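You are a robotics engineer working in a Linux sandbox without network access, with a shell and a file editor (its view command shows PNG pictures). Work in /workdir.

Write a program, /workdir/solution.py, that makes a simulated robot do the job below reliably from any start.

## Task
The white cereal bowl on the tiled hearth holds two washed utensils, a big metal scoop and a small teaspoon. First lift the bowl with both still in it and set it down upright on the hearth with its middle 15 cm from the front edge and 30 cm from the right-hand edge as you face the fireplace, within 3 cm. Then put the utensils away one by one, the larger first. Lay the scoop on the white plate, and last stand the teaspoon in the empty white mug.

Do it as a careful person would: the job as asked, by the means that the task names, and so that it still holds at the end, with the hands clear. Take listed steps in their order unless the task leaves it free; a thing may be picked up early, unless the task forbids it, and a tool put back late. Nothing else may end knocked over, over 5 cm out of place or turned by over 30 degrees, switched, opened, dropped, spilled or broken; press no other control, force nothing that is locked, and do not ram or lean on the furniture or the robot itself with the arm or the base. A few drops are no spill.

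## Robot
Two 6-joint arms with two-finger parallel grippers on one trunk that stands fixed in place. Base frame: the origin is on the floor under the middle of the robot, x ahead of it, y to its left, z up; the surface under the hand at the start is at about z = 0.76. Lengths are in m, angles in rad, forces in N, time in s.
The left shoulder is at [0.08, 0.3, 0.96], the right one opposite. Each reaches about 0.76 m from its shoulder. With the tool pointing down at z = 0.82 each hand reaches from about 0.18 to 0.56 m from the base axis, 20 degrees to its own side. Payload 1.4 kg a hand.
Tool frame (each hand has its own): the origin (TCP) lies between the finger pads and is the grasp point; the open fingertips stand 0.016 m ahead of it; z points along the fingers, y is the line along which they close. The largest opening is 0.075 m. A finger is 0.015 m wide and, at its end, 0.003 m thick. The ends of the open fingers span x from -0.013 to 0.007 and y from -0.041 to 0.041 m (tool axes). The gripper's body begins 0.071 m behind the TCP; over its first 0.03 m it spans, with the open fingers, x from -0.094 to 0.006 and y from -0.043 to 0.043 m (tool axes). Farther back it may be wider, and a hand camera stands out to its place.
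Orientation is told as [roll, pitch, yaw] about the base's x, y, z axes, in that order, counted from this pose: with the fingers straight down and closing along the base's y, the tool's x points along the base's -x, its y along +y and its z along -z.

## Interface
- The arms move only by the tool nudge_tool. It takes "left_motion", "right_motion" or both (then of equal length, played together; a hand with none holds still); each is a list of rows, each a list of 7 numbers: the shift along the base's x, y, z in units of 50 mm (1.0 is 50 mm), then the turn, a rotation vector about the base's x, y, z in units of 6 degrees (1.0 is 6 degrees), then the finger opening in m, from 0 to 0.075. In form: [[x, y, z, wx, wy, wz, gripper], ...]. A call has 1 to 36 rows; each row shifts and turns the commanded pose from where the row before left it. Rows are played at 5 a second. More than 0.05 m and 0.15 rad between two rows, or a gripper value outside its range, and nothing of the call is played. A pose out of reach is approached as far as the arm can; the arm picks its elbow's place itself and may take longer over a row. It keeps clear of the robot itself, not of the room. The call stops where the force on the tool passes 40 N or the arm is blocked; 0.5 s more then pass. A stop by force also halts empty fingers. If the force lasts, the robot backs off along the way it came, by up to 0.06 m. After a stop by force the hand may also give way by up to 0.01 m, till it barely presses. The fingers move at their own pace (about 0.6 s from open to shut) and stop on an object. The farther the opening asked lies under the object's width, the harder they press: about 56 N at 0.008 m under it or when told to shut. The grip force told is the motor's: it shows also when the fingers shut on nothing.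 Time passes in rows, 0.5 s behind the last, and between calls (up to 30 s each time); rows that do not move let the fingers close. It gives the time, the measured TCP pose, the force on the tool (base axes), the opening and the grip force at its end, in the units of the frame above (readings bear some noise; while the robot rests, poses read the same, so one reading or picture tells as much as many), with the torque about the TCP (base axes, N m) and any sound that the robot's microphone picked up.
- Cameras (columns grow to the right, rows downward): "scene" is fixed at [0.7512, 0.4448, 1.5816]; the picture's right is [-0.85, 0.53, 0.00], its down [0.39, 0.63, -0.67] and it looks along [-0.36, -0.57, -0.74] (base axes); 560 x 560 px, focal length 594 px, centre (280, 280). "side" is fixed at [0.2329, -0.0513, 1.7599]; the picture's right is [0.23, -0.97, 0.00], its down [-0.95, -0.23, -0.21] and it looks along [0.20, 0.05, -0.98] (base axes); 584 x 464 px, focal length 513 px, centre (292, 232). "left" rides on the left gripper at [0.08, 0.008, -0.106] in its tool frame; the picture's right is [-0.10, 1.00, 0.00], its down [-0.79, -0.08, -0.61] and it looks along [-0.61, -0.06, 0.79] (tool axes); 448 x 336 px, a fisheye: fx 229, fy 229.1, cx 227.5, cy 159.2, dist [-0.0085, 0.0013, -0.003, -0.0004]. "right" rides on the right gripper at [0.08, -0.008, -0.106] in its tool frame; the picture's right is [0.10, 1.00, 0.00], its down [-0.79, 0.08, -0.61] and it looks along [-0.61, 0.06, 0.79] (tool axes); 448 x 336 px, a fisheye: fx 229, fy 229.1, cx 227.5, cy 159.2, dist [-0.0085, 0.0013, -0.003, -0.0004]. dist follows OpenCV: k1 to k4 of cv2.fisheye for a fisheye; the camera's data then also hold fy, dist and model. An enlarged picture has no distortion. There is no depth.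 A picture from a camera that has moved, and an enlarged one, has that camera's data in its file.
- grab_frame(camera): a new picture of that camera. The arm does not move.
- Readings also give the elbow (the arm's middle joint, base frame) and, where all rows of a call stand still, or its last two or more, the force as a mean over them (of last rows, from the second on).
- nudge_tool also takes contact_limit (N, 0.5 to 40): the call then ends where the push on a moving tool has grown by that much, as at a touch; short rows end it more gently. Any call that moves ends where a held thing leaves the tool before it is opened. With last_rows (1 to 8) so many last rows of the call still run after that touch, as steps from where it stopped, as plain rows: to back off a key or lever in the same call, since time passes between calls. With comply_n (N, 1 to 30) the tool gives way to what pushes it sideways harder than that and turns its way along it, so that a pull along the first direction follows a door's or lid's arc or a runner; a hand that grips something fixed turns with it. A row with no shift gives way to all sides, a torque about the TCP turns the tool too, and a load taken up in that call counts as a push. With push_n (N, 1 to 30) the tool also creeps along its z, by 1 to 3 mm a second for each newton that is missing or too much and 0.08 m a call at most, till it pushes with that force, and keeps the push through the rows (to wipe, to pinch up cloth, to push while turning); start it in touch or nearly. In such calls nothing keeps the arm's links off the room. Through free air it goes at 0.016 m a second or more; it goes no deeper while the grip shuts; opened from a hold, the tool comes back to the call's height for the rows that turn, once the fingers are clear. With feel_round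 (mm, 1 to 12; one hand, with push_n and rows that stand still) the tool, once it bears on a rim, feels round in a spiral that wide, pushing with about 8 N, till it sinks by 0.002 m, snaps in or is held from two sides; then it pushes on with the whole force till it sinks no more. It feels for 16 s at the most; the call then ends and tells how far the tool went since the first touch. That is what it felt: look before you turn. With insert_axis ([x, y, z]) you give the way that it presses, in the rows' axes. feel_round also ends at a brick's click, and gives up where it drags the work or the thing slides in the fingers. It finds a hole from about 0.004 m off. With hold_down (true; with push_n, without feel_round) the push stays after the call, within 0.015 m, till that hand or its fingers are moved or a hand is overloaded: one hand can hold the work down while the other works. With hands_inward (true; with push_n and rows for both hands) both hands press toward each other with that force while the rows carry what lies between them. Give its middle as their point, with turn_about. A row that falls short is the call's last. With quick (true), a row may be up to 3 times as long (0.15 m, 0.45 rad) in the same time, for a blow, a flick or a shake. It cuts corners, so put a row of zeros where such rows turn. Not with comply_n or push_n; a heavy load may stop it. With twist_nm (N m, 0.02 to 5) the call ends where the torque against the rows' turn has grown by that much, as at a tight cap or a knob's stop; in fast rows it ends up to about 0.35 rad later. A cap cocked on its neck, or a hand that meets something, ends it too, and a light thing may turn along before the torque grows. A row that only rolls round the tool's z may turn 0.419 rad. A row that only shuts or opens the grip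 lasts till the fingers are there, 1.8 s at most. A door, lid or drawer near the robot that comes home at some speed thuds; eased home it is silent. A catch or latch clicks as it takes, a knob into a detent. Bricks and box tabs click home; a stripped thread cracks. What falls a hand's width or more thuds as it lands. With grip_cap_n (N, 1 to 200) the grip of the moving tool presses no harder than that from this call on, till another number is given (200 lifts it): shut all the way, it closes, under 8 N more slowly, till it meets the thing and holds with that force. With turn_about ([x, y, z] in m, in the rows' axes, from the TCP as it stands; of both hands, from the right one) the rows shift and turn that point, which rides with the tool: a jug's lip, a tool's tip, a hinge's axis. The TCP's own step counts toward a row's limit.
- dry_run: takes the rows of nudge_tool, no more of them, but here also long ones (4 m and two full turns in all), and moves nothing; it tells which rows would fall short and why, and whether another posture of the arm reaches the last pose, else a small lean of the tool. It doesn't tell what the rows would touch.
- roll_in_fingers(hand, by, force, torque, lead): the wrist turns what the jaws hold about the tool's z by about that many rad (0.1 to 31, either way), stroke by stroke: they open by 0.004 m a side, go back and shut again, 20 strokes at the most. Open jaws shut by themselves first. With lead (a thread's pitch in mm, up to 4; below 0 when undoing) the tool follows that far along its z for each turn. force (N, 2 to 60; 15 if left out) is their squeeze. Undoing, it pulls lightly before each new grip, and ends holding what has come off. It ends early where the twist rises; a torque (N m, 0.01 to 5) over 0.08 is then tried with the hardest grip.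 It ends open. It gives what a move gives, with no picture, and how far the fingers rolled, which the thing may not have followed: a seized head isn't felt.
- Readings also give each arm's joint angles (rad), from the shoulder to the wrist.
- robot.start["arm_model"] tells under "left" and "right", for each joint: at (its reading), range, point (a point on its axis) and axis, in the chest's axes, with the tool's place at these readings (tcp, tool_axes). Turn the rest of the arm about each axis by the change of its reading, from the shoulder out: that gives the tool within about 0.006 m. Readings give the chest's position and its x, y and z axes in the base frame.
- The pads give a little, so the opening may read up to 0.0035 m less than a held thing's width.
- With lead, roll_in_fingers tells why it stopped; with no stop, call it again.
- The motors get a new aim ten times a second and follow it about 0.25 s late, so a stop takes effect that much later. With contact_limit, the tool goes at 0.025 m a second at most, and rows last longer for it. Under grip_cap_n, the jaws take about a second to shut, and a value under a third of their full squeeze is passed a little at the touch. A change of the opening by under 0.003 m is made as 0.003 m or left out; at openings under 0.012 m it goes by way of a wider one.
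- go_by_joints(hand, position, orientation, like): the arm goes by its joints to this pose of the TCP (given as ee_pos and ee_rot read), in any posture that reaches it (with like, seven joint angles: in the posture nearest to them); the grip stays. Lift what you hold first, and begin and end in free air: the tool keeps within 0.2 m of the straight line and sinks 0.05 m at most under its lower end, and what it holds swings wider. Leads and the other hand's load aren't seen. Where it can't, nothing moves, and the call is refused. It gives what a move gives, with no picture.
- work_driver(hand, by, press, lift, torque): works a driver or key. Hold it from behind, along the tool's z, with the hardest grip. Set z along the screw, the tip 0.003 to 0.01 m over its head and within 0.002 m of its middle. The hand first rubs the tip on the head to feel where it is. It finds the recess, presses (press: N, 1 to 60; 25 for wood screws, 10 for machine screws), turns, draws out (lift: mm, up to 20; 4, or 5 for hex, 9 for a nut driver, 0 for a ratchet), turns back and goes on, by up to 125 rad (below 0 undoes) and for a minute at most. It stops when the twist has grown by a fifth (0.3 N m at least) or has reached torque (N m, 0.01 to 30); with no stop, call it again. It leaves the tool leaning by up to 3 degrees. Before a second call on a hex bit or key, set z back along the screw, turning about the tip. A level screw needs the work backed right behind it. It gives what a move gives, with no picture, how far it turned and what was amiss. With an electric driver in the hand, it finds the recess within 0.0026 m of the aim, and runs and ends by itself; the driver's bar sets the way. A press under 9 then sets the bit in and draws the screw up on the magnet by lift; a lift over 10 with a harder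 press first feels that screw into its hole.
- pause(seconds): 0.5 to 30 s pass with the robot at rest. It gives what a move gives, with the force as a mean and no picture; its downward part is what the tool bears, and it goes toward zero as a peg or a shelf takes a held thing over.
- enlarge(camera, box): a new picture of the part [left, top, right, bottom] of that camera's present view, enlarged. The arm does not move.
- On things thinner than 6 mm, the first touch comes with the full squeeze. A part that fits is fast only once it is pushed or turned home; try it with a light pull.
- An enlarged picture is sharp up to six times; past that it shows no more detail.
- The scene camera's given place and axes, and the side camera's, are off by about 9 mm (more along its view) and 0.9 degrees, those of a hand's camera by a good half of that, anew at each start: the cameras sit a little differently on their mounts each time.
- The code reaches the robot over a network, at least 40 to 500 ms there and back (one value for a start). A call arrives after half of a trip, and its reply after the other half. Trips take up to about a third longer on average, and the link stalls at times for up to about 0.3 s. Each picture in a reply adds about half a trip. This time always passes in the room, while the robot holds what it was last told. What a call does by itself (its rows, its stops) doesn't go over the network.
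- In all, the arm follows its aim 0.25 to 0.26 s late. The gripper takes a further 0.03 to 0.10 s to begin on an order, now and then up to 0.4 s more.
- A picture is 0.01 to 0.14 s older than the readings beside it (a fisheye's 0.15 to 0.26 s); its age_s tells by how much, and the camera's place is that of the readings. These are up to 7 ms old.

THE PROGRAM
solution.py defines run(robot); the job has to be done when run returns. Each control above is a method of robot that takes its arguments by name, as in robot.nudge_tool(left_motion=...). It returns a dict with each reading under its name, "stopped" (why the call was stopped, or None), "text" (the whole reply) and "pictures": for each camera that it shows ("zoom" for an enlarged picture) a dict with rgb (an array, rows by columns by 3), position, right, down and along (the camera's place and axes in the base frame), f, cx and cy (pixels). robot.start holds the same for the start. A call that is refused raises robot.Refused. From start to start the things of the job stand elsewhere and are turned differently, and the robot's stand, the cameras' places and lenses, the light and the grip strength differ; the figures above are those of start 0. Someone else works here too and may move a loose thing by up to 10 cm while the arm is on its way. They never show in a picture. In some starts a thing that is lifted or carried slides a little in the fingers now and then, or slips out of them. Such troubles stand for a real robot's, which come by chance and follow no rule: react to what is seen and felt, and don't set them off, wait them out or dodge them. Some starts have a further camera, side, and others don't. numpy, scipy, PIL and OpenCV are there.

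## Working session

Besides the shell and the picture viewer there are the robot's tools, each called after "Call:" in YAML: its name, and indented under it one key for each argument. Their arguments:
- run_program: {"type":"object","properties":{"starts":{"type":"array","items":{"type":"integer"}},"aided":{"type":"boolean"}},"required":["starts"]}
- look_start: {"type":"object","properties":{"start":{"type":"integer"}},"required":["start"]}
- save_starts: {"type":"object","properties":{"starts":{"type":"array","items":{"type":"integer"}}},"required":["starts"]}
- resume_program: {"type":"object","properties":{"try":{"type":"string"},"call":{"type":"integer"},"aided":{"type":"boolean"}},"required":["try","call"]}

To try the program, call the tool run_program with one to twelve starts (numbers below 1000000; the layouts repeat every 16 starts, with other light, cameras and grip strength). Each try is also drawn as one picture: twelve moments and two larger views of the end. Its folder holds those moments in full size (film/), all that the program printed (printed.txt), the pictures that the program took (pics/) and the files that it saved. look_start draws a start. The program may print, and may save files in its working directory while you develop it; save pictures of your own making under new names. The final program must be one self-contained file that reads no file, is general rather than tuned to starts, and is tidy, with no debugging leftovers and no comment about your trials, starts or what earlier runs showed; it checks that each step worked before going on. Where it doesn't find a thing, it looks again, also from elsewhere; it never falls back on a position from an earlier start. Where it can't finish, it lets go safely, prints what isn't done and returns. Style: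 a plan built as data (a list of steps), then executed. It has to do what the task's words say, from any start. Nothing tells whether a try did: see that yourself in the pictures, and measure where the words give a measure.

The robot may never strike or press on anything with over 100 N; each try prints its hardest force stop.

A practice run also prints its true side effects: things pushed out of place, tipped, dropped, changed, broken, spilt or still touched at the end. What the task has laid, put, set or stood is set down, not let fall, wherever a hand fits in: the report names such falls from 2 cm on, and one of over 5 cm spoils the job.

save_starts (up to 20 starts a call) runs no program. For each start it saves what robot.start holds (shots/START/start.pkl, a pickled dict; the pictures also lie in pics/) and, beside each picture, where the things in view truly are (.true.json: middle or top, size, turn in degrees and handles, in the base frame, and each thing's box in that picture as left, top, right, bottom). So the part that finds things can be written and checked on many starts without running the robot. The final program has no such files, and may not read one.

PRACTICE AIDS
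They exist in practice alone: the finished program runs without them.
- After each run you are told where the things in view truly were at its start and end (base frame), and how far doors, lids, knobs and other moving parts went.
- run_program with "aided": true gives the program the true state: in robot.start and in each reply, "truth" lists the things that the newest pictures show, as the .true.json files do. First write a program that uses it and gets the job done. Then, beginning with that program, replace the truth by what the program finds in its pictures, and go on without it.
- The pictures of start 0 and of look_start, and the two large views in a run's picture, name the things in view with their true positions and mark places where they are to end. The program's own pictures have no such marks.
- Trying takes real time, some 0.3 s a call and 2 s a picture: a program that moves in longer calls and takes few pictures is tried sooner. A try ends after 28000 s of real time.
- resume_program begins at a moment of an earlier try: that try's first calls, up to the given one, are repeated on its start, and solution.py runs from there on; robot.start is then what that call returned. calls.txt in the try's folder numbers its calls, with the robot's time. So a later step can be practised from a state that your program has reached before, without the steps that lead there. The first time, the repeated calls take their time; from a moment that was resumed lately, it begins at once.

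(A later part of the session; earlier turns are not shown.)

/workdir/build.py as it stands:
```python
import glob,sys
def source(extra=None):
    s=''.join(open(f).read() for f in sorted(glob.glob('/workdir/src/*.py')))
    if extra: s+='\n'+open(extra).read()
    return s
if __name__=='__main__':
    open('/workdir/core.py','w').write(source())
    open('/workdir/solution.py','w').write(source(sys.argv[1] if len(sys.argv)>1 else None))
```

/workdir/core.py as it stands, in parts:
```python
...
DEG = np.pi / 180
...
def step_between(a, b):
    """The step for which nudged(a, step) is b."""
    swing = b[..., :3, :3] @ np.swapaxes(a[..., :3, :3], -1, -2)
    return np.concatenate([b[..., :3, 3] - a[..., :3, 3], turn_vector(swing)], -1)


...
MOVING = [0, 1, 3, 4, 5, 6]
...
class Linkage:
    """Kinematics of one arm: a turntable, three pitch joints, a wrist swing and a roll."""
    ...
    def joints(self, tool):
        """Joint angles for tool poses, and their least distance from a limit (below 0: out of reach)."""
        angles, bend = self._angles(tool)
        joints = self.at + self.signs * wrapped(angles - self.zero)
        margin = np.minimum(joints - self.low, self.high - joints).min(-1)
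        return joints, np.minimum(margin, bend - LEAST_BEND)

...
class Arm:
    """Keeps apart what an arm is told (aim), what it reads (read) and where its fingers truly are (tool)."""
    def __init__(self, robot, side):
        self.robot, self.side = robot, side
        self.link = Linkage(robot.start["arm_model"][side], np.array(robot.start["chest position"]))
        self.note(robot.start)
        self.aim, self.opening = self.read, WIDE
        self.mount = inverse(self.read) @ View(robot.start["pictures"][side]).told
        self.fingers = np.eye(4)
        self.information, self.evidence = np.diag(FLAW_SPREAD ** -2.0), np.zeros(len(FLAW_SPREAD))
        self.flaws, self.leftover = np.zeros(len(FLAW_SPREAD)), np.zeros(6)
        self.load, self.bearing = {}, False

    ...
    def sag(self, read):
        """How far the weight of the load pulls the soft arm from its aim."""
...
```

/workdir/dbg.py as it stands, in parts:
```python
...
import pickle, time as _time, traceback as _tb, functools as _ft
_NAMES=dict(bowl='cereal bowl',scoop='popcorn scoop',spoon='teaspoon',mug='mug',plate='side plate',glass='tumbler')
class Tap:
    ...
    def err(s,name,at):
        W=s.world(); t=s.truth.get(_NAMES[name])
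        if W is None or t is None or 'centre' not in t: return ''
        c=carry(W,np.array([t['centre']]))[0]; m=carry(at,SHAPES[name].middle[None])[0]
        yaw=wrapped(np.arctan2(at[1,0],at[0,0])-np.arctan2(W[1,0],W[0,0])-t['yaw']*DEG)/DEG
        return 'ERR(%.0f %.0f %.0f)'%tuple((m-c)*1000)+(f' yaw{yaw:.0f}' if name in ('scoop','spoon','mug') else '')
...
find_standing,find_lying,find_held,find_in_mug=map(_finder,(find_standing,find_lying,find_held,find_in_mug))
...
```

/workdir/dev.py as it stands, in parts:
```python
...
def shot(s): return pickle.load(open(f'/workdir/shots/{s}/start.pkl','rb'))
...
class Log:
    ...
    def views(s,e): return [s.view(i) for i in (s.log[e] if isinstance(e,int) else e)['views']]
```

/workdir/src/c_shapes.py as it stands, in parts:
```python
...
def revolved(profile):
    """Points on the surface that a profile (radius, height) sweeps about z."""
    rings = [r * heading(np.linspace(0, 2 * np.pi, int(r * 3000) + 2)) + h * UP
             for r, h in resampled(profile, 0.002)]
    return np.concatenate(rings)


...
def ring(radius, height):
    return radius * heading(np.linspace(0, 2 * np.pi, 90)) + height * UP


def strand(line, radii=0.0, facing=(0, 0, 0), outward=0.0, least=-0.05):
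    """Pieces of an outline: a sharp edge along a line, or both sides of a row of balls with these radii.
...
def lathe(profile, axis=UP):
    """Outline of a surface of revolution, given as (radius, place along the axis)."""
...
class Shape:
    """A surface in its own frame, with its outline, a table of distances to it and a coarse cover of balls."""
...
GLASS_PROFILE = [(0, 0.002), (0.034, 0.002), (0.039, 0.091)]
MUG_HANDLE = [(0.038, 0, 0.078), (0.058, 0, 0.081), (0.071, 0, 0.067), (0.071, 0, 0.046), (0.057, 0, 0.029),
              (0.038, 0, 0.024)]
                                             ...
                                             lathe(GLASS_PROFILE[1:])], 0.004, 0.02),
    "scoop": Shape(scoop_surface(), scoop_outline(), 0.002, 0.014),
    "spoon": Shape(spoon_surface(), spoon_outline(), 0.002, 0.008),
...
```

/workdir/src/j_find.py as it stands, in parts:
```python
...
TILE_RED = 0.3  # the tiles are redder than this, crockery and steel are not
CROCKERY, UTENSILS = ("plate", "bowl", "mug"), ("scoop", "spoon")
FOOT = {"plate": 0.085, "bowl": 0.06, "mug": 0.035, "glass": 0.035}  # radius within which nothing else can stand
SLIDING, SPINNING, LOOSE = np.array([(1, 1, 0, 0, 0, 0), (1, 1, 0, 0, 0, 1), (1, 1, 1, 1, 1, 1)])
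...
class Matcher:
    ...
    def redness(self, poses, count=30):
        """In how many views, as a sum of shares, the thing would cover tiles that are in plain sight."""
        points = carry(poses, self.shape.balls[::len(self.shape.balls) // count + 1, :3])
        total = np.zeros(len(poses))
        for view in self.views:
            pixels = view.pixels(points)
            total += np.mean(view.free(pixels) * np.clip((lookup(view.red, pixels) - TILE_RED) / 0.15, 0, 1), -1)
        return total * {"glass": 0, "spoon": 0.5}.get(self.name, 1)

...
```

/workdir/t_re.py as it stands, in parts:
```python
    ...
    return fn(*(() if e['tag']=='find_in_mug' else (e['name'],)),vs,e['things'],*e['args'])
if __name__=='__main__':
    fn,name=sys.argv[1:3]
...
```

View /workdir/v/a.png

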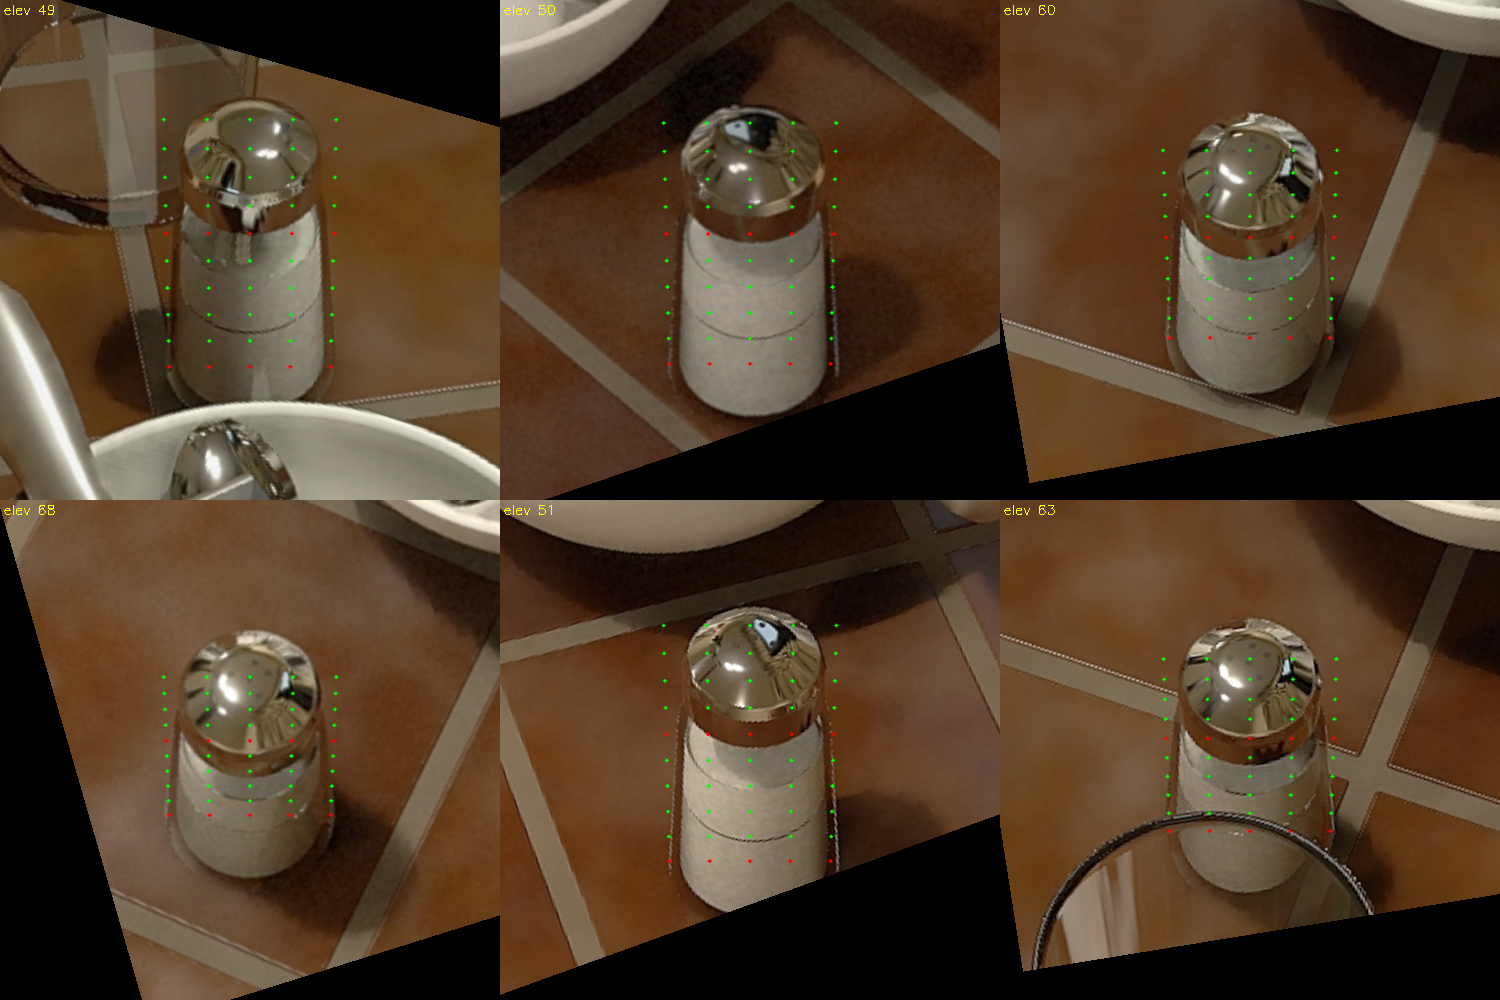

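```bash
cd /workdir && python - <<'EOF'
p='src/c_shapes.py'; s=open(p).read()
s=s.replace('''MUG_HANDLE =''','''SHAKER_PROFILE = [(0, 0.002), (0.019, 0.002), (0.016, 0.055), (0.014, 0.08), (0, 0.086)]
MUG_HANDLE =''')
s=s.replace('''    "scoop": Shape(''','''    "shaker": Shape(revolved(SHAKER_PROFILE),
                    [lathe([(0.0178, 0.004), (0.0162, 0.051)]), strand(ring(0.0178, 0.004), outward=1),
                     strand(ring(0.016, 0.068), outward=1), strand(ring(0.0158, 0.08))], 0.004, 0.012),
    "scoop": Shape(''')
open(p,'w').write(s)
p='src/j_find.py'; s=open(p).read()
s=s.replace('''CROCKERY, UTENSILS = ("plate", "bowl", "mug"), ("scoop", "spoon")''','''CROCKERY, UTENSILS, BYSTANDERS = ("plate", "bowl", "mug"), ("scoop", "spoon"), ("shaker", "glass")''')
s=s.replace('''"glass": 0.035}''','''"glass": 0.035, "shaker": 0.02}''')
s=s.replace('{"glass": 0, "spoon": 0.5}','{"glass": 0, "shaker": 0.3, "spoon": 0.5}')
open(p,'w').write(s)
for p in ('dbg.py','t_re.py'):
    s=open(p).read(); s=s.replace("glass='tumbler')","glass='tumbler',shaker='salt shaker')"); open(p,'w').write(s)
EOF
python build.py dbg.py; cat > t_x.py <<'EOF'
from t_re import *
for run in sys.argv[2:]:
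    L=Log(run); e=[e for e in L.log if e['tag']=='hearth'][0]; vs=[v for v in L.views(e) if v.camera!='side' or sys.argv[1]=='1']
    th={k:v for k,v in e['things'].items() if k!='glass'}
    for n in ('shaker','glass'):
        t=time.time(); r=find_standing(n,vs,th,(0.55,0),0.65); t=time.time()-t
        f=find_standing(n,[v for v in vs if v.camera in('scene','side')],th,r.at[:3,3],0.01)
        o=find_standing(n,vs,dict(th,**{'glass' if n=='shaker' else 'shaker':r.at}),(0.55,0),0.65)
        print(run,n,'%.2f %.2f %.2f'%(r.score,r.seen,r.agrees),err(n,r.at,e),'fixed %.2f %.2f %.2f'%(f.score,f.seen,f.agrees),'runner-up %.2f %.2f %.2f'%(o.score,o.seen,o.agrees),f'{t:.1f}s',flush=True); th[n]=r.at
EOF
export OMP_NUM_THREADS=1; python t_x.py 1 013_start0 014_start{1,3,4,6,7,9,10} > /tmp/a & python t_x.py 0 013_start0 014_start{1,3,4,6,7,9,10} > /tmp/b; wait; cat /tmp/a; echo; cat /tmp/b
```

```text
013_start0 shaker 1.20 3.57 0.52 (-3 -1 0) fixed 0.40 1.11 0.57 runner-up 0.23 1.92 0.28 6.0s
013_start0 glass 0.30 4.75 0.22 (-2 -2 0) fixed 0.32 1.54 0.38 runner-up 0.15 2.53 0.22 6.6s
014_start1 shaker 1.30 3.83 0.53 (-3 -1 0) fixed 0.38 1.18 0.51 runner-up 0.16 1.47 0.27 6.2s
014_start1 glass 0.38 5.20 0.23 (-5 -2 0) fixed 0.29 1.50 0.36 runner-up 0.16 2.66 0.22 6.4s
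014_start3 shaker 1.63 3.81 0.62 (-2 -4 0) fixed 0.64 1.19 0.73 runner-up 0.31 2.88 0.28 5.9s
014_start3 glass 0.54 4.65 0.27 (-2 -2 0) fixed 0.30 1.54 0.36 runner-up 0.29 3.80 0.24 6.6s
014_start4 shaker 1.58 4.59 0.53 (-3 -1 0) fixed 0.36 1.17 0.52 runner-up 0.15 1.13 0.29 6.0s
014_start4 glass 0.14 1.66 0.24 (489 -283 0) fixed 0.00 0.00 0.00 runner-up 0.11 0.21 0.69 6.8s
014_start6 shaker 1.07 3.72 0.50 (-3 -1 0) fixed 0.22 1.00 0.43 runner-up 0.16 1.31 0.29 6.2s
014_start6 glass 0.27 5.37 0.21 (-4 0 0) fixed 0.31 1.61 0.36 runner-up 0.15 1.61 0.26 6.8s
014_start7 shaker 1.17 3.55 0.52 (-3 -1 0) fixed 0.45 1.19 0.60 runner-up 0.19 1.71 0.27 6.0s
014_start7 glass 0.48 4.88 0.26 (-3 -1 0) fixed 0.61 1.62 0.56 runner-up 0.19 2.25 0.24 6.7s
014_start9 shaker 1.56 3.94 0.58 (-3 -1 0) fixed 0.47 1.19 0.58 runner-up 0.16 1.13 0.31 5.9s
014_start9 glass 0.46 4.67 0.26 (-3 -0 0) fixed 0.45 1.60 0.45 runner-up 0.18 1.82 0.26 6.5s
014_start10 shaker 1.52 4.08 0.58 (-1 -3 0) fixed 0.53 1.19 0.66 runner-up 0.23 2.75 0.25 6.0s
014_start10 glass 0.46 4.69 0.26 (-3 -1 0) fixed 0.39 1.60 0.41 runner-up 0.39 3.49 0.28 6.5s

013_start0 shaker 0.98 2.98 0.52 (-3 -1 0) fixed 0.20 0.53 0.60 runner-up 0.17 1.46 0.28 5.7s
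013_start0 glass 0.19 3.94 0.21 (-4 -2 0) fixed 0.21 0.74 0.46 runner-up 0.12 0.52 0.40 5.9s
014_start1 shaker 1.06 3.26 0.52 (-3 -1 0) fixed 0.15 0.59 0.44 runner-up 0.16 1.47 0.27 5.7s
014_start1 glass 0.27 4.53 0.22 (-4 -2 0) fixed 0.18 0.82 0.40 runner-up 0.13 1.53 0.25 5.8s
014_start3 shaker 1.30 3.22 0.60 (-2 -4 0) fixed 0.31 0.60 0.72 runner-up 0.31 2.88 0.28 5.4s
014_start3 glass 0.38 3.89 0.26 (-1 -1 0) fixed 0.21 0.82 0.41 runner-up 0.29 3.80 0.24 6.1s
014_start4 shaker 1.50 4.01 0.56 (-3 -1 0) fixed 0.26 0.59 0.69 runner-up 0.15 1.13 0.29 5.5s
014_start4 glass 0.14 1.66 0.24 (489 -283 0) fixed 0.00 0.00 0.00 runner-up 0.11 0.53 0.37 5.9s
014_start6 shaker 0.96 3.13 0.52 (-3 -1 0) fixed 0.10 0.41 0.50 runner-up 0.16 1.31 0.29 5.5s
014_start6 glass 0.15 1.61 0.26 (323 -160 0) fixed 0.06 0.11 0.68 runner-up 0.13 0.54 0.41 6.2s
014_start7 shaker 0.95 2.97 0.51 (-2 -1 0) fixed 0.23 0.59 0.63 runner-up 0.19 1.71 0.27 5.7s
014_start7 glass 0.22 4.08 0.21 (-2 -1 0) fixed 0.34 0.81 0.62 runner-up 0.19 2.25 0.24 5.9s
014_start9 shaker 1.33 3.35 0.59 (-3 -1 0) fixed 0.24 0.60 0.61 runner-up 0.16 1.13 0.31 5.7s
014_start9 glass 0.33 3.86 0.24 (-3 -0 0) fixed 0.32 0.80 0.59 runner-up 0.18 1.82 0.26 5.9s
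014_start10 shaker 1.30 3.49 0.58 (-1 -4 0) fixed 0.32 0.60 0.76 runner-up 0.24 2.15 0.28 5.4s
014_start10 glass 0.34 3.91 0.25 (-4 -1 0) fixed 0.26 0.82 0.49 runner-up 0.33 2.66 0.29 6.1s
```

```bash
cd /workdir && grep -v "find_standing\|hand view" runs/014_start6/log.txt | cut -c1-170 | sed -n '14,112p'
```

```text
[20 t=42] > take_stock
[24 t=42]  #21 find_lying scoop v[12, 13] sc0.60 seen1.30 ag0.75 (0.735 -0.049 0.841 hd-77 dip0 up0.99) ERR(-1 1 -1) yaw0 
[24 t=42]  #22 find_lying spoon v[12, 13] sc0.19 seen0.47 ag0.62 (0.749 -0.011 0.822 hd-81 dip5 up0.83) ERR(41 16 -2) yaw8 5s
[24 t=42] > run_errand bowl
[24 t=42]  > choose bowl
[24 t=42]   route right [ 0.49  -0.366  0.844] cost0.93 top0.904 
[24 t=42]   route right [ 0.508 -0.366  0.844] cost0.93 top0.904 
[24 t=42]   route right [ 0.473 -0.362  0.844] cost0.67 top0.874 
[24 t=42]   route right [ 0.525 -0.361  0.844] cost0.62 top0.870 
[24 t=42]   route right [ 0.457 -0.353  0.844] cost0.68 top0.869 
[24 t=42]   route right [ 0.54  -0.352  0.844] cost0.62 top0.870 
[24 t=42]   route right [ 0.545 -0.349  0.844] cost0.93 top0.904 
[24 t=42]  < choose Way(right cost5.64 grasp[-0.026 -0.063  0.054] place(0.498 -0.298 0.760 hd46 dip-0 up1.00)) 13s
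[24 t=42]  > take bowl Way(right cost5.64 grasp[-0.026 -0.063  0.054] place(0.498 -0.298 0.760 hd46 dip-0 up1.00))
[24 t=42]   route right [ 0.654 -0.085  0.868] cost0.07 top0.977 
[30 t=108]   reach miss [ 0.008  1.479  2.637  0.053 -0.06   0.231] F [0.2 0.  2.2]
[32 t=112]   reach miss [-0.218 -0.704 -0.049  0.192  0.205 -0.197] F [-6.5 -1.7  2.2]
[33 t=115]   fingers 0.0 w0.0128
[34 t=119]   STOP stopped in row 15 (right hand): the arm was blocked; the commanded pose is now the measured one
[34 t=119]   play 15 tool [ 0.68  -0.092  0.81 ] F [ 4.2  1.7 -1.5] w0.0116
[35 t=124]   play 17 tool [ 0.688 -0.086  0.821] F [-8.1 -3.3 -4.3] w0.0116
[36 t=126]   STOP stopped in row 7 (right hand): the arm was blocked; the commanded pose is now the measured one
[36 t=126]   play 7 tool [ 0.663 -0.098  0.814] F [ 0.4  0.5 -1.4] w0.0116
[36 t=126]  < take Way(right cost5.64 grasp[-0.026 -0.063  0.054] place(0.498 -0.298 0.760 hd46 dip-0 up1.00)) 1s
[36 t=126]  > bring bowl right [ 0.525 -0.361  0.814]
[36 t=126]   > check_load right bowl
[39 t=126]    #35 find_held bowl v[18, 19, 17] sc0.36 seen1.01 ag0.65 (0.687 -0.025 0.766 hd2 dip2 up0.99) ERR(-3 -1 2) 
[41 t=126]   route right [ 0.526 -0.363  0.844] cost1.19 top0.915 
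[42 t=140]   play 33 tool [ 0.551 -0.358  0.879] F [-1.3  0.5 -2.7] w0.0113
[42 t=140]   > check_load right bowl
[45 t=140]    #42 find_held bowl v[23, 24, 22] sc0.32 seen0.70 ag0.74 (0.532 -0.289 0.831 hd44 dip-5 up0.99) ERR(-3 -2 1) 
[47 t=140]   route right [ 0.525 -0.363  0.843] cost0.01 top0.878 
[48 t=146]   play 5 tool [ 0.551 -0.356  0.871] F [ 3.1 -2.  -4. ] w0.0113
[48 t=146]   > check_load right bowl
[51 t=146]    #48 find_held bowl v[28, 29, 27] sc0.32 seen0.68 ag0.78 (0.526 -0.286 0.824 hd47 dip-6 up0.99) ERR(-3 -2 0) 
[53 t=146]   route right [ 0.523 -0.364  0.844] cost0.01 top0.870 
[54 t=153]   play 5 tool [ 0.546 -0.354  0.867] F [ 6.5 -2.5 -6.7] w0.0113
[54 t=153]   > check_load right bowl
[57 t=153]    #54 find_held bowl v[33, 34, 32] sc0.33 seen0.70 ag0.77 (0.525 -0.284 0.821 hd43 dip-7 up0.99) ERR(-3 -1 1) 
[59 t=153]   route right [ 0.525 -0.364  0.843] cost0.01 top0.866 
[60 t=159]   play 5 tool [ 0.547 -0.357  0.871] F [-3.5  0.6 -5.1] w0.0113
[60 t=159]   > check_load right bowl
[63 t=159]    #60 find_held bowl v[38, 39, 37] sc0.33 seen0.69 ag0.77 (0.523 -0.286 0.825 hd43 dip-5 up0.99) ERR(-3 -1 0) 
[65 t=159]   route right [ 0.527 -0.363  0.844] cost0.01 top0.872 
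[66 t=165]   play 4 tool [ 0.549 -0.357  0.875] F [-4.4  1.7 -4.8] w0.0113
[66 t=165]  ! TROUBLE in bring the bowl doesn't get to its place
[66 t=165]  > unburden bowl right
[67 t=168]   play 10 tool [ 0.552 -0.355  0.897] F [ 2.7 -0.3 -7.8] w0.0113
[67 t=168]   reach miss [ 3.044  1.625  2.249  2.986  0.928 -0.039] F [ 2.7 -0.3 -7.8]
[67 t=168]   > bring bowl right None
[67 t=168]    > check_load right bowl
[70 t=168]     #68 find_held bowl v[43, 44, 42] sc0.31 seen0.69 ag0.74 (0.526 -0.281 0.853 hd44 dip-8 up0.99) ERR(-4 -2 -0) 
[72 t=168]    route right [ 0.643 -0.105  0.842] cost0.09 top0.896 
[73 t=179]    play 27 tool [ 0.672 -0.096  0.881] F [-0.9 -0.1 -2.6] w0.0113
[73 t=179]    > check_load right bowl
[76 t=179]     #74 find_held bowl v[48, 49, 47] sc0.31 seen0.69 ag0.71 (0.627 -0.036 0.834 hd60 dip-7 up0.99) ERR(-3 -1 0) 
[78 t=179]    route right [ 0.643 -0.105  0.841] cost0.00 top0.882 
[79 t=185]    play 4 tool [ 0.67  -0.096  0.877] F [-10.4  -1.2  -4.7] w0.0113
[79 t=185]    > check_load right bowl
[82 t=185]     #80 find_held bowl v[53, 54, 52] sc0.30 seen0.68 ag0.70 (0.630 -0.035 0.830 hd59 dip-7 up0.99) ERR(-3 -1 1) 
[84 t=185]    route right [ 0.643 -0.105  0.84 ] cost0.00 top0.877 
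[85 t=191]    play 4 tool [ 0.671 -0.096  0.877] F [ 2.6 -0.4 -3.4] w0.0113
[85 t=191]    > check_load right bowl
[88 t=191]     #86 find_held bowl v[58, 59, 57] sc0.30 seen0.70 ag0.68 (0.628 -0.033 0.831 hd58 dip-7 up0.99) ERR(-3 -2 0) 
[90 t=191]    route right [ 0.644 -0.104  0.841] cost0.00 top0.876 
[91 t=198]    play 4 tool [ 0.671 -0.094  0.876] F [-3.9  0.6 -3.9] w0.0113
[91 t=198]    > check_load right bowl
[94 t=198]     #92 find_held bowl v[63, 64, 62] sc0.29 seen0.67 ag0.70 (0.630 -0.033 0.831 hd60 dip-7 up0.99) ERR(-2 -2 0) 
[96 t=198]    route right [ 0.642 -0.105  0.84 ] cost0.02 top0.877 
[97 t=204]    play 5 tool [ 0.67  -0.093  0.873] F [ 3.1  0.  -3.7] w0.0113
[97 t=204]   ! TROUBLE in bring the bowl doesn't get to its place
[98 t=208]   play 15 tool [ 0.684 -0.092  0.818] F [-13.3  -1.3  -1.5] w0.0113
[98 t=208]   > let_go bowl right
[99 t=209]    fingers 0.04 w0.0403
[100 t=212]  > park right
[100 t=212]   route right [ 0.28 -0.55  0.98] cost0.00 top0.980 
[101 t=217] ! TROUBLE in run_errand the bowl doesn't get to its place
[101 t=217] > take_stock
[105 t=217]  #107 find_lying scoop v[69, 70] sc0.57 seen1.48 ag0.69 (0.683 0.004 0.837 hd-7 dip4 up0.99) ERR(-3 1 -2) yaw0 
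[105 t=217]  #108 find_lying spoon v[69, 70] sc0.42 seen1.48 ag0.50 (0.657 0.029 0.850 hd-13 dip7 up-0.78) ERR(11 51 28) yaw16 6s
[105 t=217] > run_errand bowl
[105 t=217]  > choose bowl
[105 t=217]   route right [ 0.429 -0.3    0.846] cost0.51 top0.872 
[105 t=217]   route right [ 0.432 -0.318  0.846] cost0.50 top0.871 
[105 t=217]  < choose Way(right cost4.42 grasp[-0.067  0.017  0.056] place(0.498 -0.298 0.760 hd16 dip-0 up1.00)) 7s
[105 t=217]  > take bowl Way(right cost4.42 grasp[-0.067  0.017  0.056] place(0.498 -0.298 0.760 hd16 dip-0 up1.00))
[105 t=217]   route right [ 0.578 -0.07   0.874] cost0.00 top1.009 
[113 t=246]   reach miss [ 1.357 -0.54  16.353  0.074 -2.293  0.351] F [0.4 0.4 0.4]
[117 t=254]   reach miss [12.341  4.439 33.934  0.531 -5.517  0.467] F [2.  0.6 3.2]
[117 t=254]  ! TROUBLE in take the fingers don't get to the bowl
[117 t=254]  > unburden bowl right
[117 t=254]   > let_go bowl right
[118 t=255]    fingers 0.04 w0.0400
[119 t=258]  > park right
[119 t=258]   route right [ 0.28 -0.55  0.98] cost0.00 top0.980 
[120 t=263] ! TROUBLE in run_errand the fingers don't get to the bowl
[120 t=263] > take_stock
[124 t=263]  #128 find_lying scoop v[76, 77] sc0.57 seen1.59 ag0.65 (0.681 0.002 0.836 hd-7 dip2 up0.98) ERR(-6 -1 -4) yaw1 7s
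[124 t=263]  #129 find_lying spoon v[76, 77] sc0.35 seen1.49 ag0.45 (0.644 0.037 0.844 hd-8 dip9 up0.78) ERR(-4 63 28) yaw20 6s
```

```bash
cd /workdir && cat > t_q.py <<'EOF'
from dev import *; from core import *; import sys
np.set_printoptions(precision=2,suppress=True,linewidth=200)
S=shot(0); link={s:Linkage(S['arm_model'][s],np.array(S['chest position'])) for s in ('left','right')}
if __name__=='__main__':
    print(link['right'].low,link['right'].high); print(link['left'].low,link['left'].high)
    L=Log(sys.argv[1])
    for e in L.log:
        if e['tag']=='play' and int(sys.argv[2])<=e['n']<=int(sys.argv[3]):
            k=link[e['side']]; qa,m=k.joints(e['aims'][-1]); q=np.array(e['q'])[MOVING]
            print(e['n'],e['side'][0],'aim',qa,'m%.2f'%m,'q',q,'d',(q-qa),'off',(step_between(e['aims'][-1],e['read'])*np.repeat([1000,1/DEG],3)).round(0),'STOP' if e['stop'] else '')
EOF
python t_q.py 014_start6 25 120
```

```text
[-2.58 -1.54  0.03 -1.54  0.03 -2.06] [3.02 2.06 3.05 1.54 3.11 2.06]
[-2.58 -1.54  0.03 -1.54  0.03 -2.06] [3.02 2.06 3.05 1.54 3.11 2.06]
25 r aim [0.39 0.87 1.25 0.06 1.92 0.76] m0.49 q [0.39 0.86 1.24 0.08 1.92 0.76] d [-0.   -0.01 -0.01  0.02 -0.   -0.  ] off [-1. -2.  3. -0.  0.  0.] 
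29 r aim [0.39 0.88 1.26 0.06 1.92 0.76] m0.50 q [0.39 0.87 1.25 0.06 1.92 0.75] d [-0.   -0.01 -0.01  0.   -0.   -0.  ] off [ 2.  1.  9.  0. -1.  0.] 
30 r aim [0.39 0.91 1.29 0.   1.93 0.76] m0.53 q [0.39 0.9  1.28 0.01 1.92 0.76] d [-0.   -0.01 -0.01  0.01 -0.01 -0.01] off [ 2.  2. 11.  0. -1.  0.] 
31 r aim [ 0.38  0.98  1.22 -0.02  1.92  0.75] m0.46 q [ 0.39  0.96  1.23 -0.01  1.92  0.76] d [ 0.   -0.01  0.01  0.01  0.    0.  ] off [-2.  1.  5. -0.  0. -0.] 
32 r aim [ 0.37  1.04  1.18 -0.04  1.91  0.75] m0.42 q [ 0.38  1.03  1.19 -0.03  1.92  0.76] d [ 0.   -0.02  0.01  0.01  0.    0.01] off [-2.  1.  5.  0.  0. -0.] 
34 r aim [ 0.37  1.02  1.12 -0.13  1.91  0.79] m0.36 q [0.38 1.05 1.15 0.01 1.93 0.74] d [ 0.    0.03  0.02  0.14  0.02 -0.05] off [-29. -15. -60.  -7.  11.   0.] STOP
35 r aim [ 0.37  1.    1.11 -0.1   1.91  0.79] m0.35 q [ 0.37  1.04  1.15 -0.03  1.91  0.76] d [ 0.    0.05  0.03  0.07 -0.   -0.02] off [-21.  -8. -61.  -4.   8.   1.] 
36 r aim [ 0.37  0.93  1.12 -0.01  1.91  0.77] m0.36 q [0.37 1.01 1.15 0.13 1.91 0.73] d [ 0.    0.08  0.03  0.14 -0.   -0.04] off [-35. -13. -90.  -7.  13.   1.] STOP
42 r aim [-0.34  0.49  1.89 -0.02  0.86 -0.4 ] m0.83 q [-0.34  0.52  1.79  0.04  0.83 -0.33] d [-0.    0.03 -0.09  0.06 -0.03  0.07] off [12.  1. 13.  4.  1. -1.] 
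48 r aim [-0.34  0.48  1.93 -0.05  0.85 -0.41] m0.81 q [-0.34  0.52  1.83  0.    0.81 -0.34] d [-0.    0.05 -0.09  0.06 -0.03  0.07] off [12.  2.  6.  4.  2. -1.] 
54 r aim [-0.34  0.45  1.97 -0.11  0.88 -0.36] m0.84 q [-0.34  0.5   1.89 -0.06  0.83 -0.29] d [ 0.    0.05 -0.08  0.05 -0.04  0.07] off [10.  5.  0.  5.  2. -0.] 
60 r aim [-0.33  0.47  1.92 -0.04  0.86 -0.41] m0.83 q [-0.34  0.5   1.85  0.01  0.83 -0.33] d [-0.01  0.03 -0.07  0.05 -0.03  0.08] off [ 9.  2.  6.  5.  2. -1.] 
66 r aim [-0.33  0.48  1.92 -0.04  0.84 -0.42] m0.81 q [-0.34  0.5   1.84  0.01  0.81 -0.35] d [-0.01  0.03 -0.07  0.05 -0.03  0.07] off [ 9.  1.  9.  4.  2. -1.] 
67 r aim [-0.35  0.42  1.85  0.08  0.8  -0.4 ] m0.77 q [-0.35  0.49  1.77  0.1   0.77 -0.31] d [ 0.    0.07 -0.08  0.02 -0.03  0.08] off [11.  2. -6.  5.  3. -1.] 
73 r aim [ 0.21  0.9   1.18  0.09  1.04 -0.16] m0.42 q [ 0.19  0.98  1.02  0.18  0.99 -0.1 ] d [-0.02  0.08 -0.16  0.09 -0.05  0.05] off [13. -3.  3.  3.  3. -0.] 
79 r aim [ 0.21  0.92  1.16  0.08  1.03 -0.15] m0.40 q [ 0.19  1.    1.01  0.17  0.99 -0.09] d [-0.02  0.08 -0.15  0.09 -0.04  0.05] off [12. -4. -1.  3.  4. -1.] 
85 r aim [ 0.21  0.92  1.14  0.11  1.03 -0.15] m0.38 q [ 0.18  1.01  0.98  0.2   0.98 -0.08] d [-0.02  0.09 -0.16  0.1  -0.05  0.06] off [12. -3. -0.  3.  4. -1.] 
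91 r aim [ 0.21  0.93  1.13  0.11  1.02 -0.16] m0.37 q [ 0.18  1.01  0.98  0.19  0.98 -0.09] d [-0.02  0.08 -0.15  0.08 -0.04  0.07] off [12. -2. -1.  3.  4. -1.] 
97 r aim [ 0.21  0.92  1.15  0.09  1.03 -0.14] m0.39 q [ 0.18  1.02  0.99  0.18  0.97 -0.08] d [-0.02  0.1  -0.17  0.09 -0.06  0.06] off [12. -0. -4.  4.  4. -0.] 
98 r aim [ 0.19  1.12  1.06  0.01  0.97 -0.08] m0.30 q [ 0.17  1.18  0.92  0.07  0.94 -0.01] d [-0.01  0.06 -0.14  0.06 -0.03  0.07] off [13.  1. 11.  3.  2. -1.] 
100 r aim [ 0.13  0.99  1.04  0.1   0.86 -0.01] m0.28 q [0.12 1.09 0.86 0.1  0.79 0.12] d [-0.01  0.1  -0.18 -0.   -0.07  0.13] off [18.  9. 16.  7.  1.  0.] 
101 r aim [-0.88  0.09  1.69  0.99  1.57  0.03] m0.55 q [-0.86  0.05  1.64  0.99  1.51  0.11] d [ 0.02 -0.04 -0.05  0.01 -0.07  0.08] off [22.  8. 30. -0. -7. -2.] 
106 r aim [0.4  0.8  1.16 0.62 1.74 1.18] m0.40 q [0.41 0.77 1.13 0.59 1.79 1.23] d [ 0.01 -0.03 -0.04 -0.03  0.05  0.05] off [18.  6. 37.  2. -6. -3.] 
110 r aim [0.4  0.81 1.18 0.57 1.75 1.19] m0.42 q [0.41 0.78 1.14 0.54 1.8  1.24] d [ 0.01 -0.03 -0.05 -0.03  0.05  0.04] off [19.  8. 39.  2. -6. -3.] 
111 r aim [0.39 0.83 1.24 0.59 1.71 1.12] m0.48 q [0.41 0.79 1.21 0.55 1.77 1.19] d [ 0.02 -0.05 -0.03 -0.04  0.05  0.06] off [22. 10. 41.  2. -7. -4.] 
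112 r aim [0.38 0.83 1.24 0.59 1.7  1.1 ] m0.48 q [0.4  0.79 1.22 0.55 1.76 1.17] d [ 0.02 -0.04 -0.02 -0.04  0.06  0.07] off [20. 10. 37.  2. -7. -4.] 
113 r aim [0.38 0.83 1.24 0.58 1.7  1.1 ] m0.48 q [0.4  0.79 1.23 0.54 1.75 1.17] d [ 0.01 -0.04 -0.02 -0.04  0.05  0.06] off [19.  9. 35.  2. -6. -4.] 
114 r aim [0.39 0.88 1.21 0.49 1.74 1.17] m0.45 q [0.4  0.84 1.19 0.45 1.78 1.22] d [ 0.01 -0.04 -0.02 -0.04  0.05  0.05] off [18.  7. 36.  2. -6. -3.] 
115 r aim [0.38 0.93 1.22 0.51 1.71 1.12] m0.46 q [0.4  0.85 1.21 0.43 1.76 1.18] d [ 0.01 -0.07 -0.01 -0.07  0.05  0.07] off [29. 11. 54.  3. -9. -4.] 
116 r aim [0.38 0.93 1.22 0.52 1.72 1.09] m0.46 q [0.4  0.85 1.21 0.43 1.76 1.16] d [ 0.02 -0.07 -0.01 -0.09  0.04  0.07] off [29. 16. 54.  4. -9. -4.] 
117 r aim [0.38 0.92 1.22 0.52 1.73 1.08] m0.46 q [0.4  0.85 1.22 0.42 1.76 1.16] d [ 0.02 -0.07 -0.01 -0.1   0.03  0.07] off [ 29.  20.  54.   5. -10.  -3.] 
119 r aim [0.41 0.73 1.2  0.56 1.76 1.16] m0.44 q [0.42 0.74 1.15 0.53 1.81 1.21] d [ 0.01  0.01 -0.05 -0.03  0.05  0.05] off [18.  6. 20.  1. -5. -3.] 
120 r aim [-0.88  0.1   1.7   0.98  1.58  0.03] m0.56 q [-0.86  0.06  1.64  1.    1.53  0.12] d [ 0.02 -0.04 -0.06  0.02 -0.06  0.09] off [21.  7. 32. -0. -7. -2.] 
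```

```bash
cd /workdir && cat > t_x.py <<'EOF'
from t_q import *
for run in sys.argv[1:]:
    L=Log(run); print(run); arm=Arm.__new__(Arm); k=0
    for e in L.log:
        if e['tag']=='play' and 'bowl' in e['load'] and k<6:
            k+=1; arm.link=link[e['side']]; arm.load=e['load']; arm.bearing=True; u=np.repeat([1000,1/DEG],3)
            print(' ',e['n'],len(e['aims']),'off',(step_between(e['aims'][-1],e['read'])*u).round(0),'sag',(arm.sag(e['read'])*u).round(0),'moved',(step_between(e['before'],e['read'])*u).round(0)[:3],'lean%.0f'%(np.arccos(-e['read'][2,2])/DEG),'STOP' if e['stop'] else '')
EOF
python t_x.py 013_start0 014_start{1,3,4,6,7,9,10}; grep -h STOP runs/014*/log.txt | cut -c1-220
```

```text
013_start0
  34 11 off [-27. -10. -33.  -3.   7.  -0.] sag [-29. -11. -35.  -3.   8.   0.] moved [2. 1. 2.] lean19 
  35 6 off [-27. -10. -42.  -3.   8.  -0.] sag [-28. -11. -35.  -3.   7.   0.] moved [-1. -1.  3.] lean19 
  36 8 off [-28. -10. -51.  -3.   8.  -0.] sag [-27. -11. -34.  -3.   7.   0.] moved [-3. -1. 16.] lean18 
  42 26 off [ -5.  -9. -13.  -4.   2.   0.] sag [ -4. -10. -14.  -4.   1.   0.] moved [-161. -226.   17.] lean21 
  48 5 off [ -5.  -9. -12.  -4.   1.   0.] sag [ -3. -10. -14.  -4.   1.   0.] moved [-0. -4. -6.] lean21 
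  49 5 off [ -2. -10.  -9.  -4.   1.   1.] sag [ -3. -10. -14.  -4.   1.   0.] moved [ 2. -0. -4.] lean21 
014_start1
  36 12 off [-26.   8. -33.   3.   8.  -2.] sag [-30.   9. -38.   3.   9.  -2.] moved [ 4. -1.  3.] lean44 
  37 6 off [-27.   8. -45.   3.   9.  -2.] sag [-30.   9. -37.   3.   9.  -2.] moved [-2.  0.  1.] lean43 
  38 8 off [-27.   8. -51.   4.   9.  -2.] sag [-29.   9. -37.   3.   9.  -2.] moved [-4.  1. 19.] lean43 
  44 30 off [-13.  25. -44.   8.   5.  -0.] sag [-18.  27. -47.   9.   5.  -1.] moved [-140. -302.   15.] lean45 
  50 5 off [-12.  23. -39.   7.   4.  -0.] sag [-17.  27. -46.   9.   5.  -1.] moved [-5. -1. -1.] lean44 
  51 5 off [-16.  25. -40.   8.   5.  -1.] sag [-18.  27. -46.   9.   5.  -1.] moved [ 1. -2. -4.] lean44 
014_start3
  34 14 off [-20.  -5. -47.  -2.   8.  -1.] sag [-24.  -4. -55.  -2.   9.  -0.] moved [ 5. -1.  7.] lean66 
  35 6 off [-20.  -5. -59.  -2.   8.  -1.] sag [-24.  -4. -55.  -2.   9.  -0.] moved [-1.  0. -0.] lean65 
  36 7 off [-18.  -6. -68.  -2.   9.  -1.] sag [-23.  -4. -54.  -2.   9.  -0.] moved [-3. -1. 14.] lean64 
  42 7 off [ -35.  -10. -104.   -4.   15.   -1.] sag [-24.  -5. -49.  -2.   8.  -0.] moved [-18.  -4. -16.] lean57 STOP
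  49 44 off [ 2. 10. -4.  2.  1.  1.] sag [-17.  10. -50.   4.   7.  -0.] moved [-190. -403.   73.] lean68 
  55 6 off [ 2. 11. -9.  2.  1.  0.] sag [-16.   9. -48.   4.   7.  -1.] moved [ 0.  2. -9.] lean70 
014_start4
  37 12 off [-28.   7. -40.   3.   9.  -2.] sag [-30.   8. -43.   3.  10.  -2.] moved [ 2. -1.  2.] lean52 
  38 6 off [-29.   7. -51.   3.  10.  -2.] sag [-30.   7. -42.   3.   9.  -2.] moved [-1.  0.  2.] lean52 
  39 8 off [-28.   7. -60.   4.  10.  -2.] sag [-29.   7. -42.   3.   9.  -2.] moved [-2.  1. 18.] lean52 
  45 36 off [-16.  19. -43.   7.   5.  -0.] sag [-17.  22. -47.   8.   5.  -0.] moved [-122. -315.   20.] lean53 
  51 5 off [-15.  17. -40.   7.   5.   0.] sag [-17.  22. -48.   8.   5.  -0.] moved [ 3.  1. -2.] lean53 
  52 4 off [-17.  20. -44.   7.   5.  -0.] sag [-18.  22. -48.   8.   5.  -0.] moved [ 1. -2. -6.] lean53 
014_start6
  34 15 off [-29. -15. -60.  -7.  11.   0.] sag [-30. -14. -56.  -6.  10.   1.] moved [ 1. -1. -3.] lean56 STOP
  35 17 off [-21.  -8. -61.  -4.   8.   1.] sag [-29. -14. -60.  -6.  10.   1.] moved [ 7.  6. 11.] lean58 
  36 7 off [-35. -13. -90.  -7.  13.   1.] sag [-30. -14. -51.  -5.   9.   1.] moved [-23. -11.  -9.] lean52 STOP
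  42 33 off [12.  1. 13.  4.  1. -1.] sag [-10.  -6. -26.  -2.   4.  -1.] moved [-112. -274.   60.] lean58 
  48 5 off [12.  2.  6.  4.  2. -1.] sag [-10.  -6. -25.  -2.   4.  -1.] moved [-4.  3. -6.] lean59 
  54 5 off [10.  5.  0.  5.  2. -0.] sag [-11.  -5. -25.  -2.   4.  -1.] moved [-5.  2. -3.] lean59 
014_start7
  34 12 off [-26. -11. -32.  -4.   7.   1.] sag [-30. -12. -37.  -4.   8.   1.] moved [3. 2. 4.] lean30 
  35 6 off [-27. -11. -43.  -4.   8.   1.] sag [-30. -12. -36.  -4.   8.   1.] moved [-1. -1.  2.] lean30 
  36 8 off [-27. -12. -53.  -4.   8.   1.] sag [-29. -12. -36.  -4.   8.   1.] moved [-4. -2. 14.] lean29 
  42 30 off [-14.  -7. -12.  -3.   4.  -1.] sag [-19.  -6. -17.  -3.   5.  -0.] moved [-173. -194.   14.] lean29 
  48 6 off [-15.  -6. -18.  -2.   5.  -1.] sag [-19.  -7. -16.  -3.   5.  -0.] moved [ -6.  -2. -10.] lean28 
  49 5 off [-17.  -6. -21.  -2.   5.  -1.] sag [-19.  -6. -16.  -2.   5.  -0.] moved [-1. -1.  3.] lean28 
014_start9
  36 15 off [-28.  -9. -48.  -2.   9.  -1.] sag [-32.  -9. -50.  -2.  10.  -1.] moved [4. 1. 1.] lean48 
  37 6 off [-27.  -9. -60.  -2.  10.  -1.] sag [-32.  -9. -49.  -2.  10.  -1.] moved [ 0. -1. -0.] lean48 
  38 8 off [-28.  -9. -62.  -2.  10.  -1.] sag [-30.  -9. -49.  -2.  10.  -1.] moved [-6.  0. 27.] lean47 
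  44 29 off [-21.   4. -24.   1.   6.   1.] sag [-22.   2. -20.   1.   6.   0.] moved [-268. -190.    5.] lean44 
  50 6 off [-19.   3. -19.   1.   6.   1.] sag [-21.   2. -20.   1.   6.   1.] moved [-2. -6. -4.] lean46 
  51 4 off [-20.   1. -19.   2.   6.   1.] sag [-21.   2. -20.   1.   6.   1.] moved [-2. -1. -5.] lean45 
014_start10
  34 12 off [-27.  -9. -36.  -3.   7.   0.] sag [-31.  -9. -40.  -3.   8.   0.] moved [4. 1. 3.] lean36 
  35 6 off [-29.  -8. -48.  -3.   8.   0.] sag [-31.  -9. -39.  -3.   8.   0.] moved [-3.  0.  0.] lean35 
  36 8 off [-28.  -7. -56.  -3.   9.   1.] sag [-29.  -9. -39.  -3.   8.   0.] moved [-1.  0. 18.] lean35 
  42 34 off [-21.  16. -26.   4.   7.   2.] sag [-25.  16. -30.   4.   7.   1.] moved [-136. -353.   14.] lean32 
  48 6 off [-20.  17. -26.   4.   6.   1.] sag [-26.  16. -31.   4.   7.   2.] moved [-5. -9. -7.] lean33 
  49 5 off [-22.  15. -25.   4.   7.   2.] sag [-26.  16. -32.   4.   7.   2.] moved [ 3. -2. -3.] lean34 
[42 t=124]   STOP stopped in row 7 (left hand): the arm was blocked; the commanded pose is now the measured one
[188 t=450]   STOP stopped in row 3 (left hand): the force on the tool passed its limit at 40 N (the readings are from after the stop); the commanded pose is now the measured one
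[148 t=387]   STOP stopped in row 9 (right hand): the held thing left the tool; the commanded pose is now the measured one
[34 t=119]   STOP stopped in row 15 (right hand): the arm was blocked; the commanded pose is now the measured one
[36 t=126]   STOP stopped in row 7 (right hand): the arm was blocked; the commanded pose is now the measured one
```

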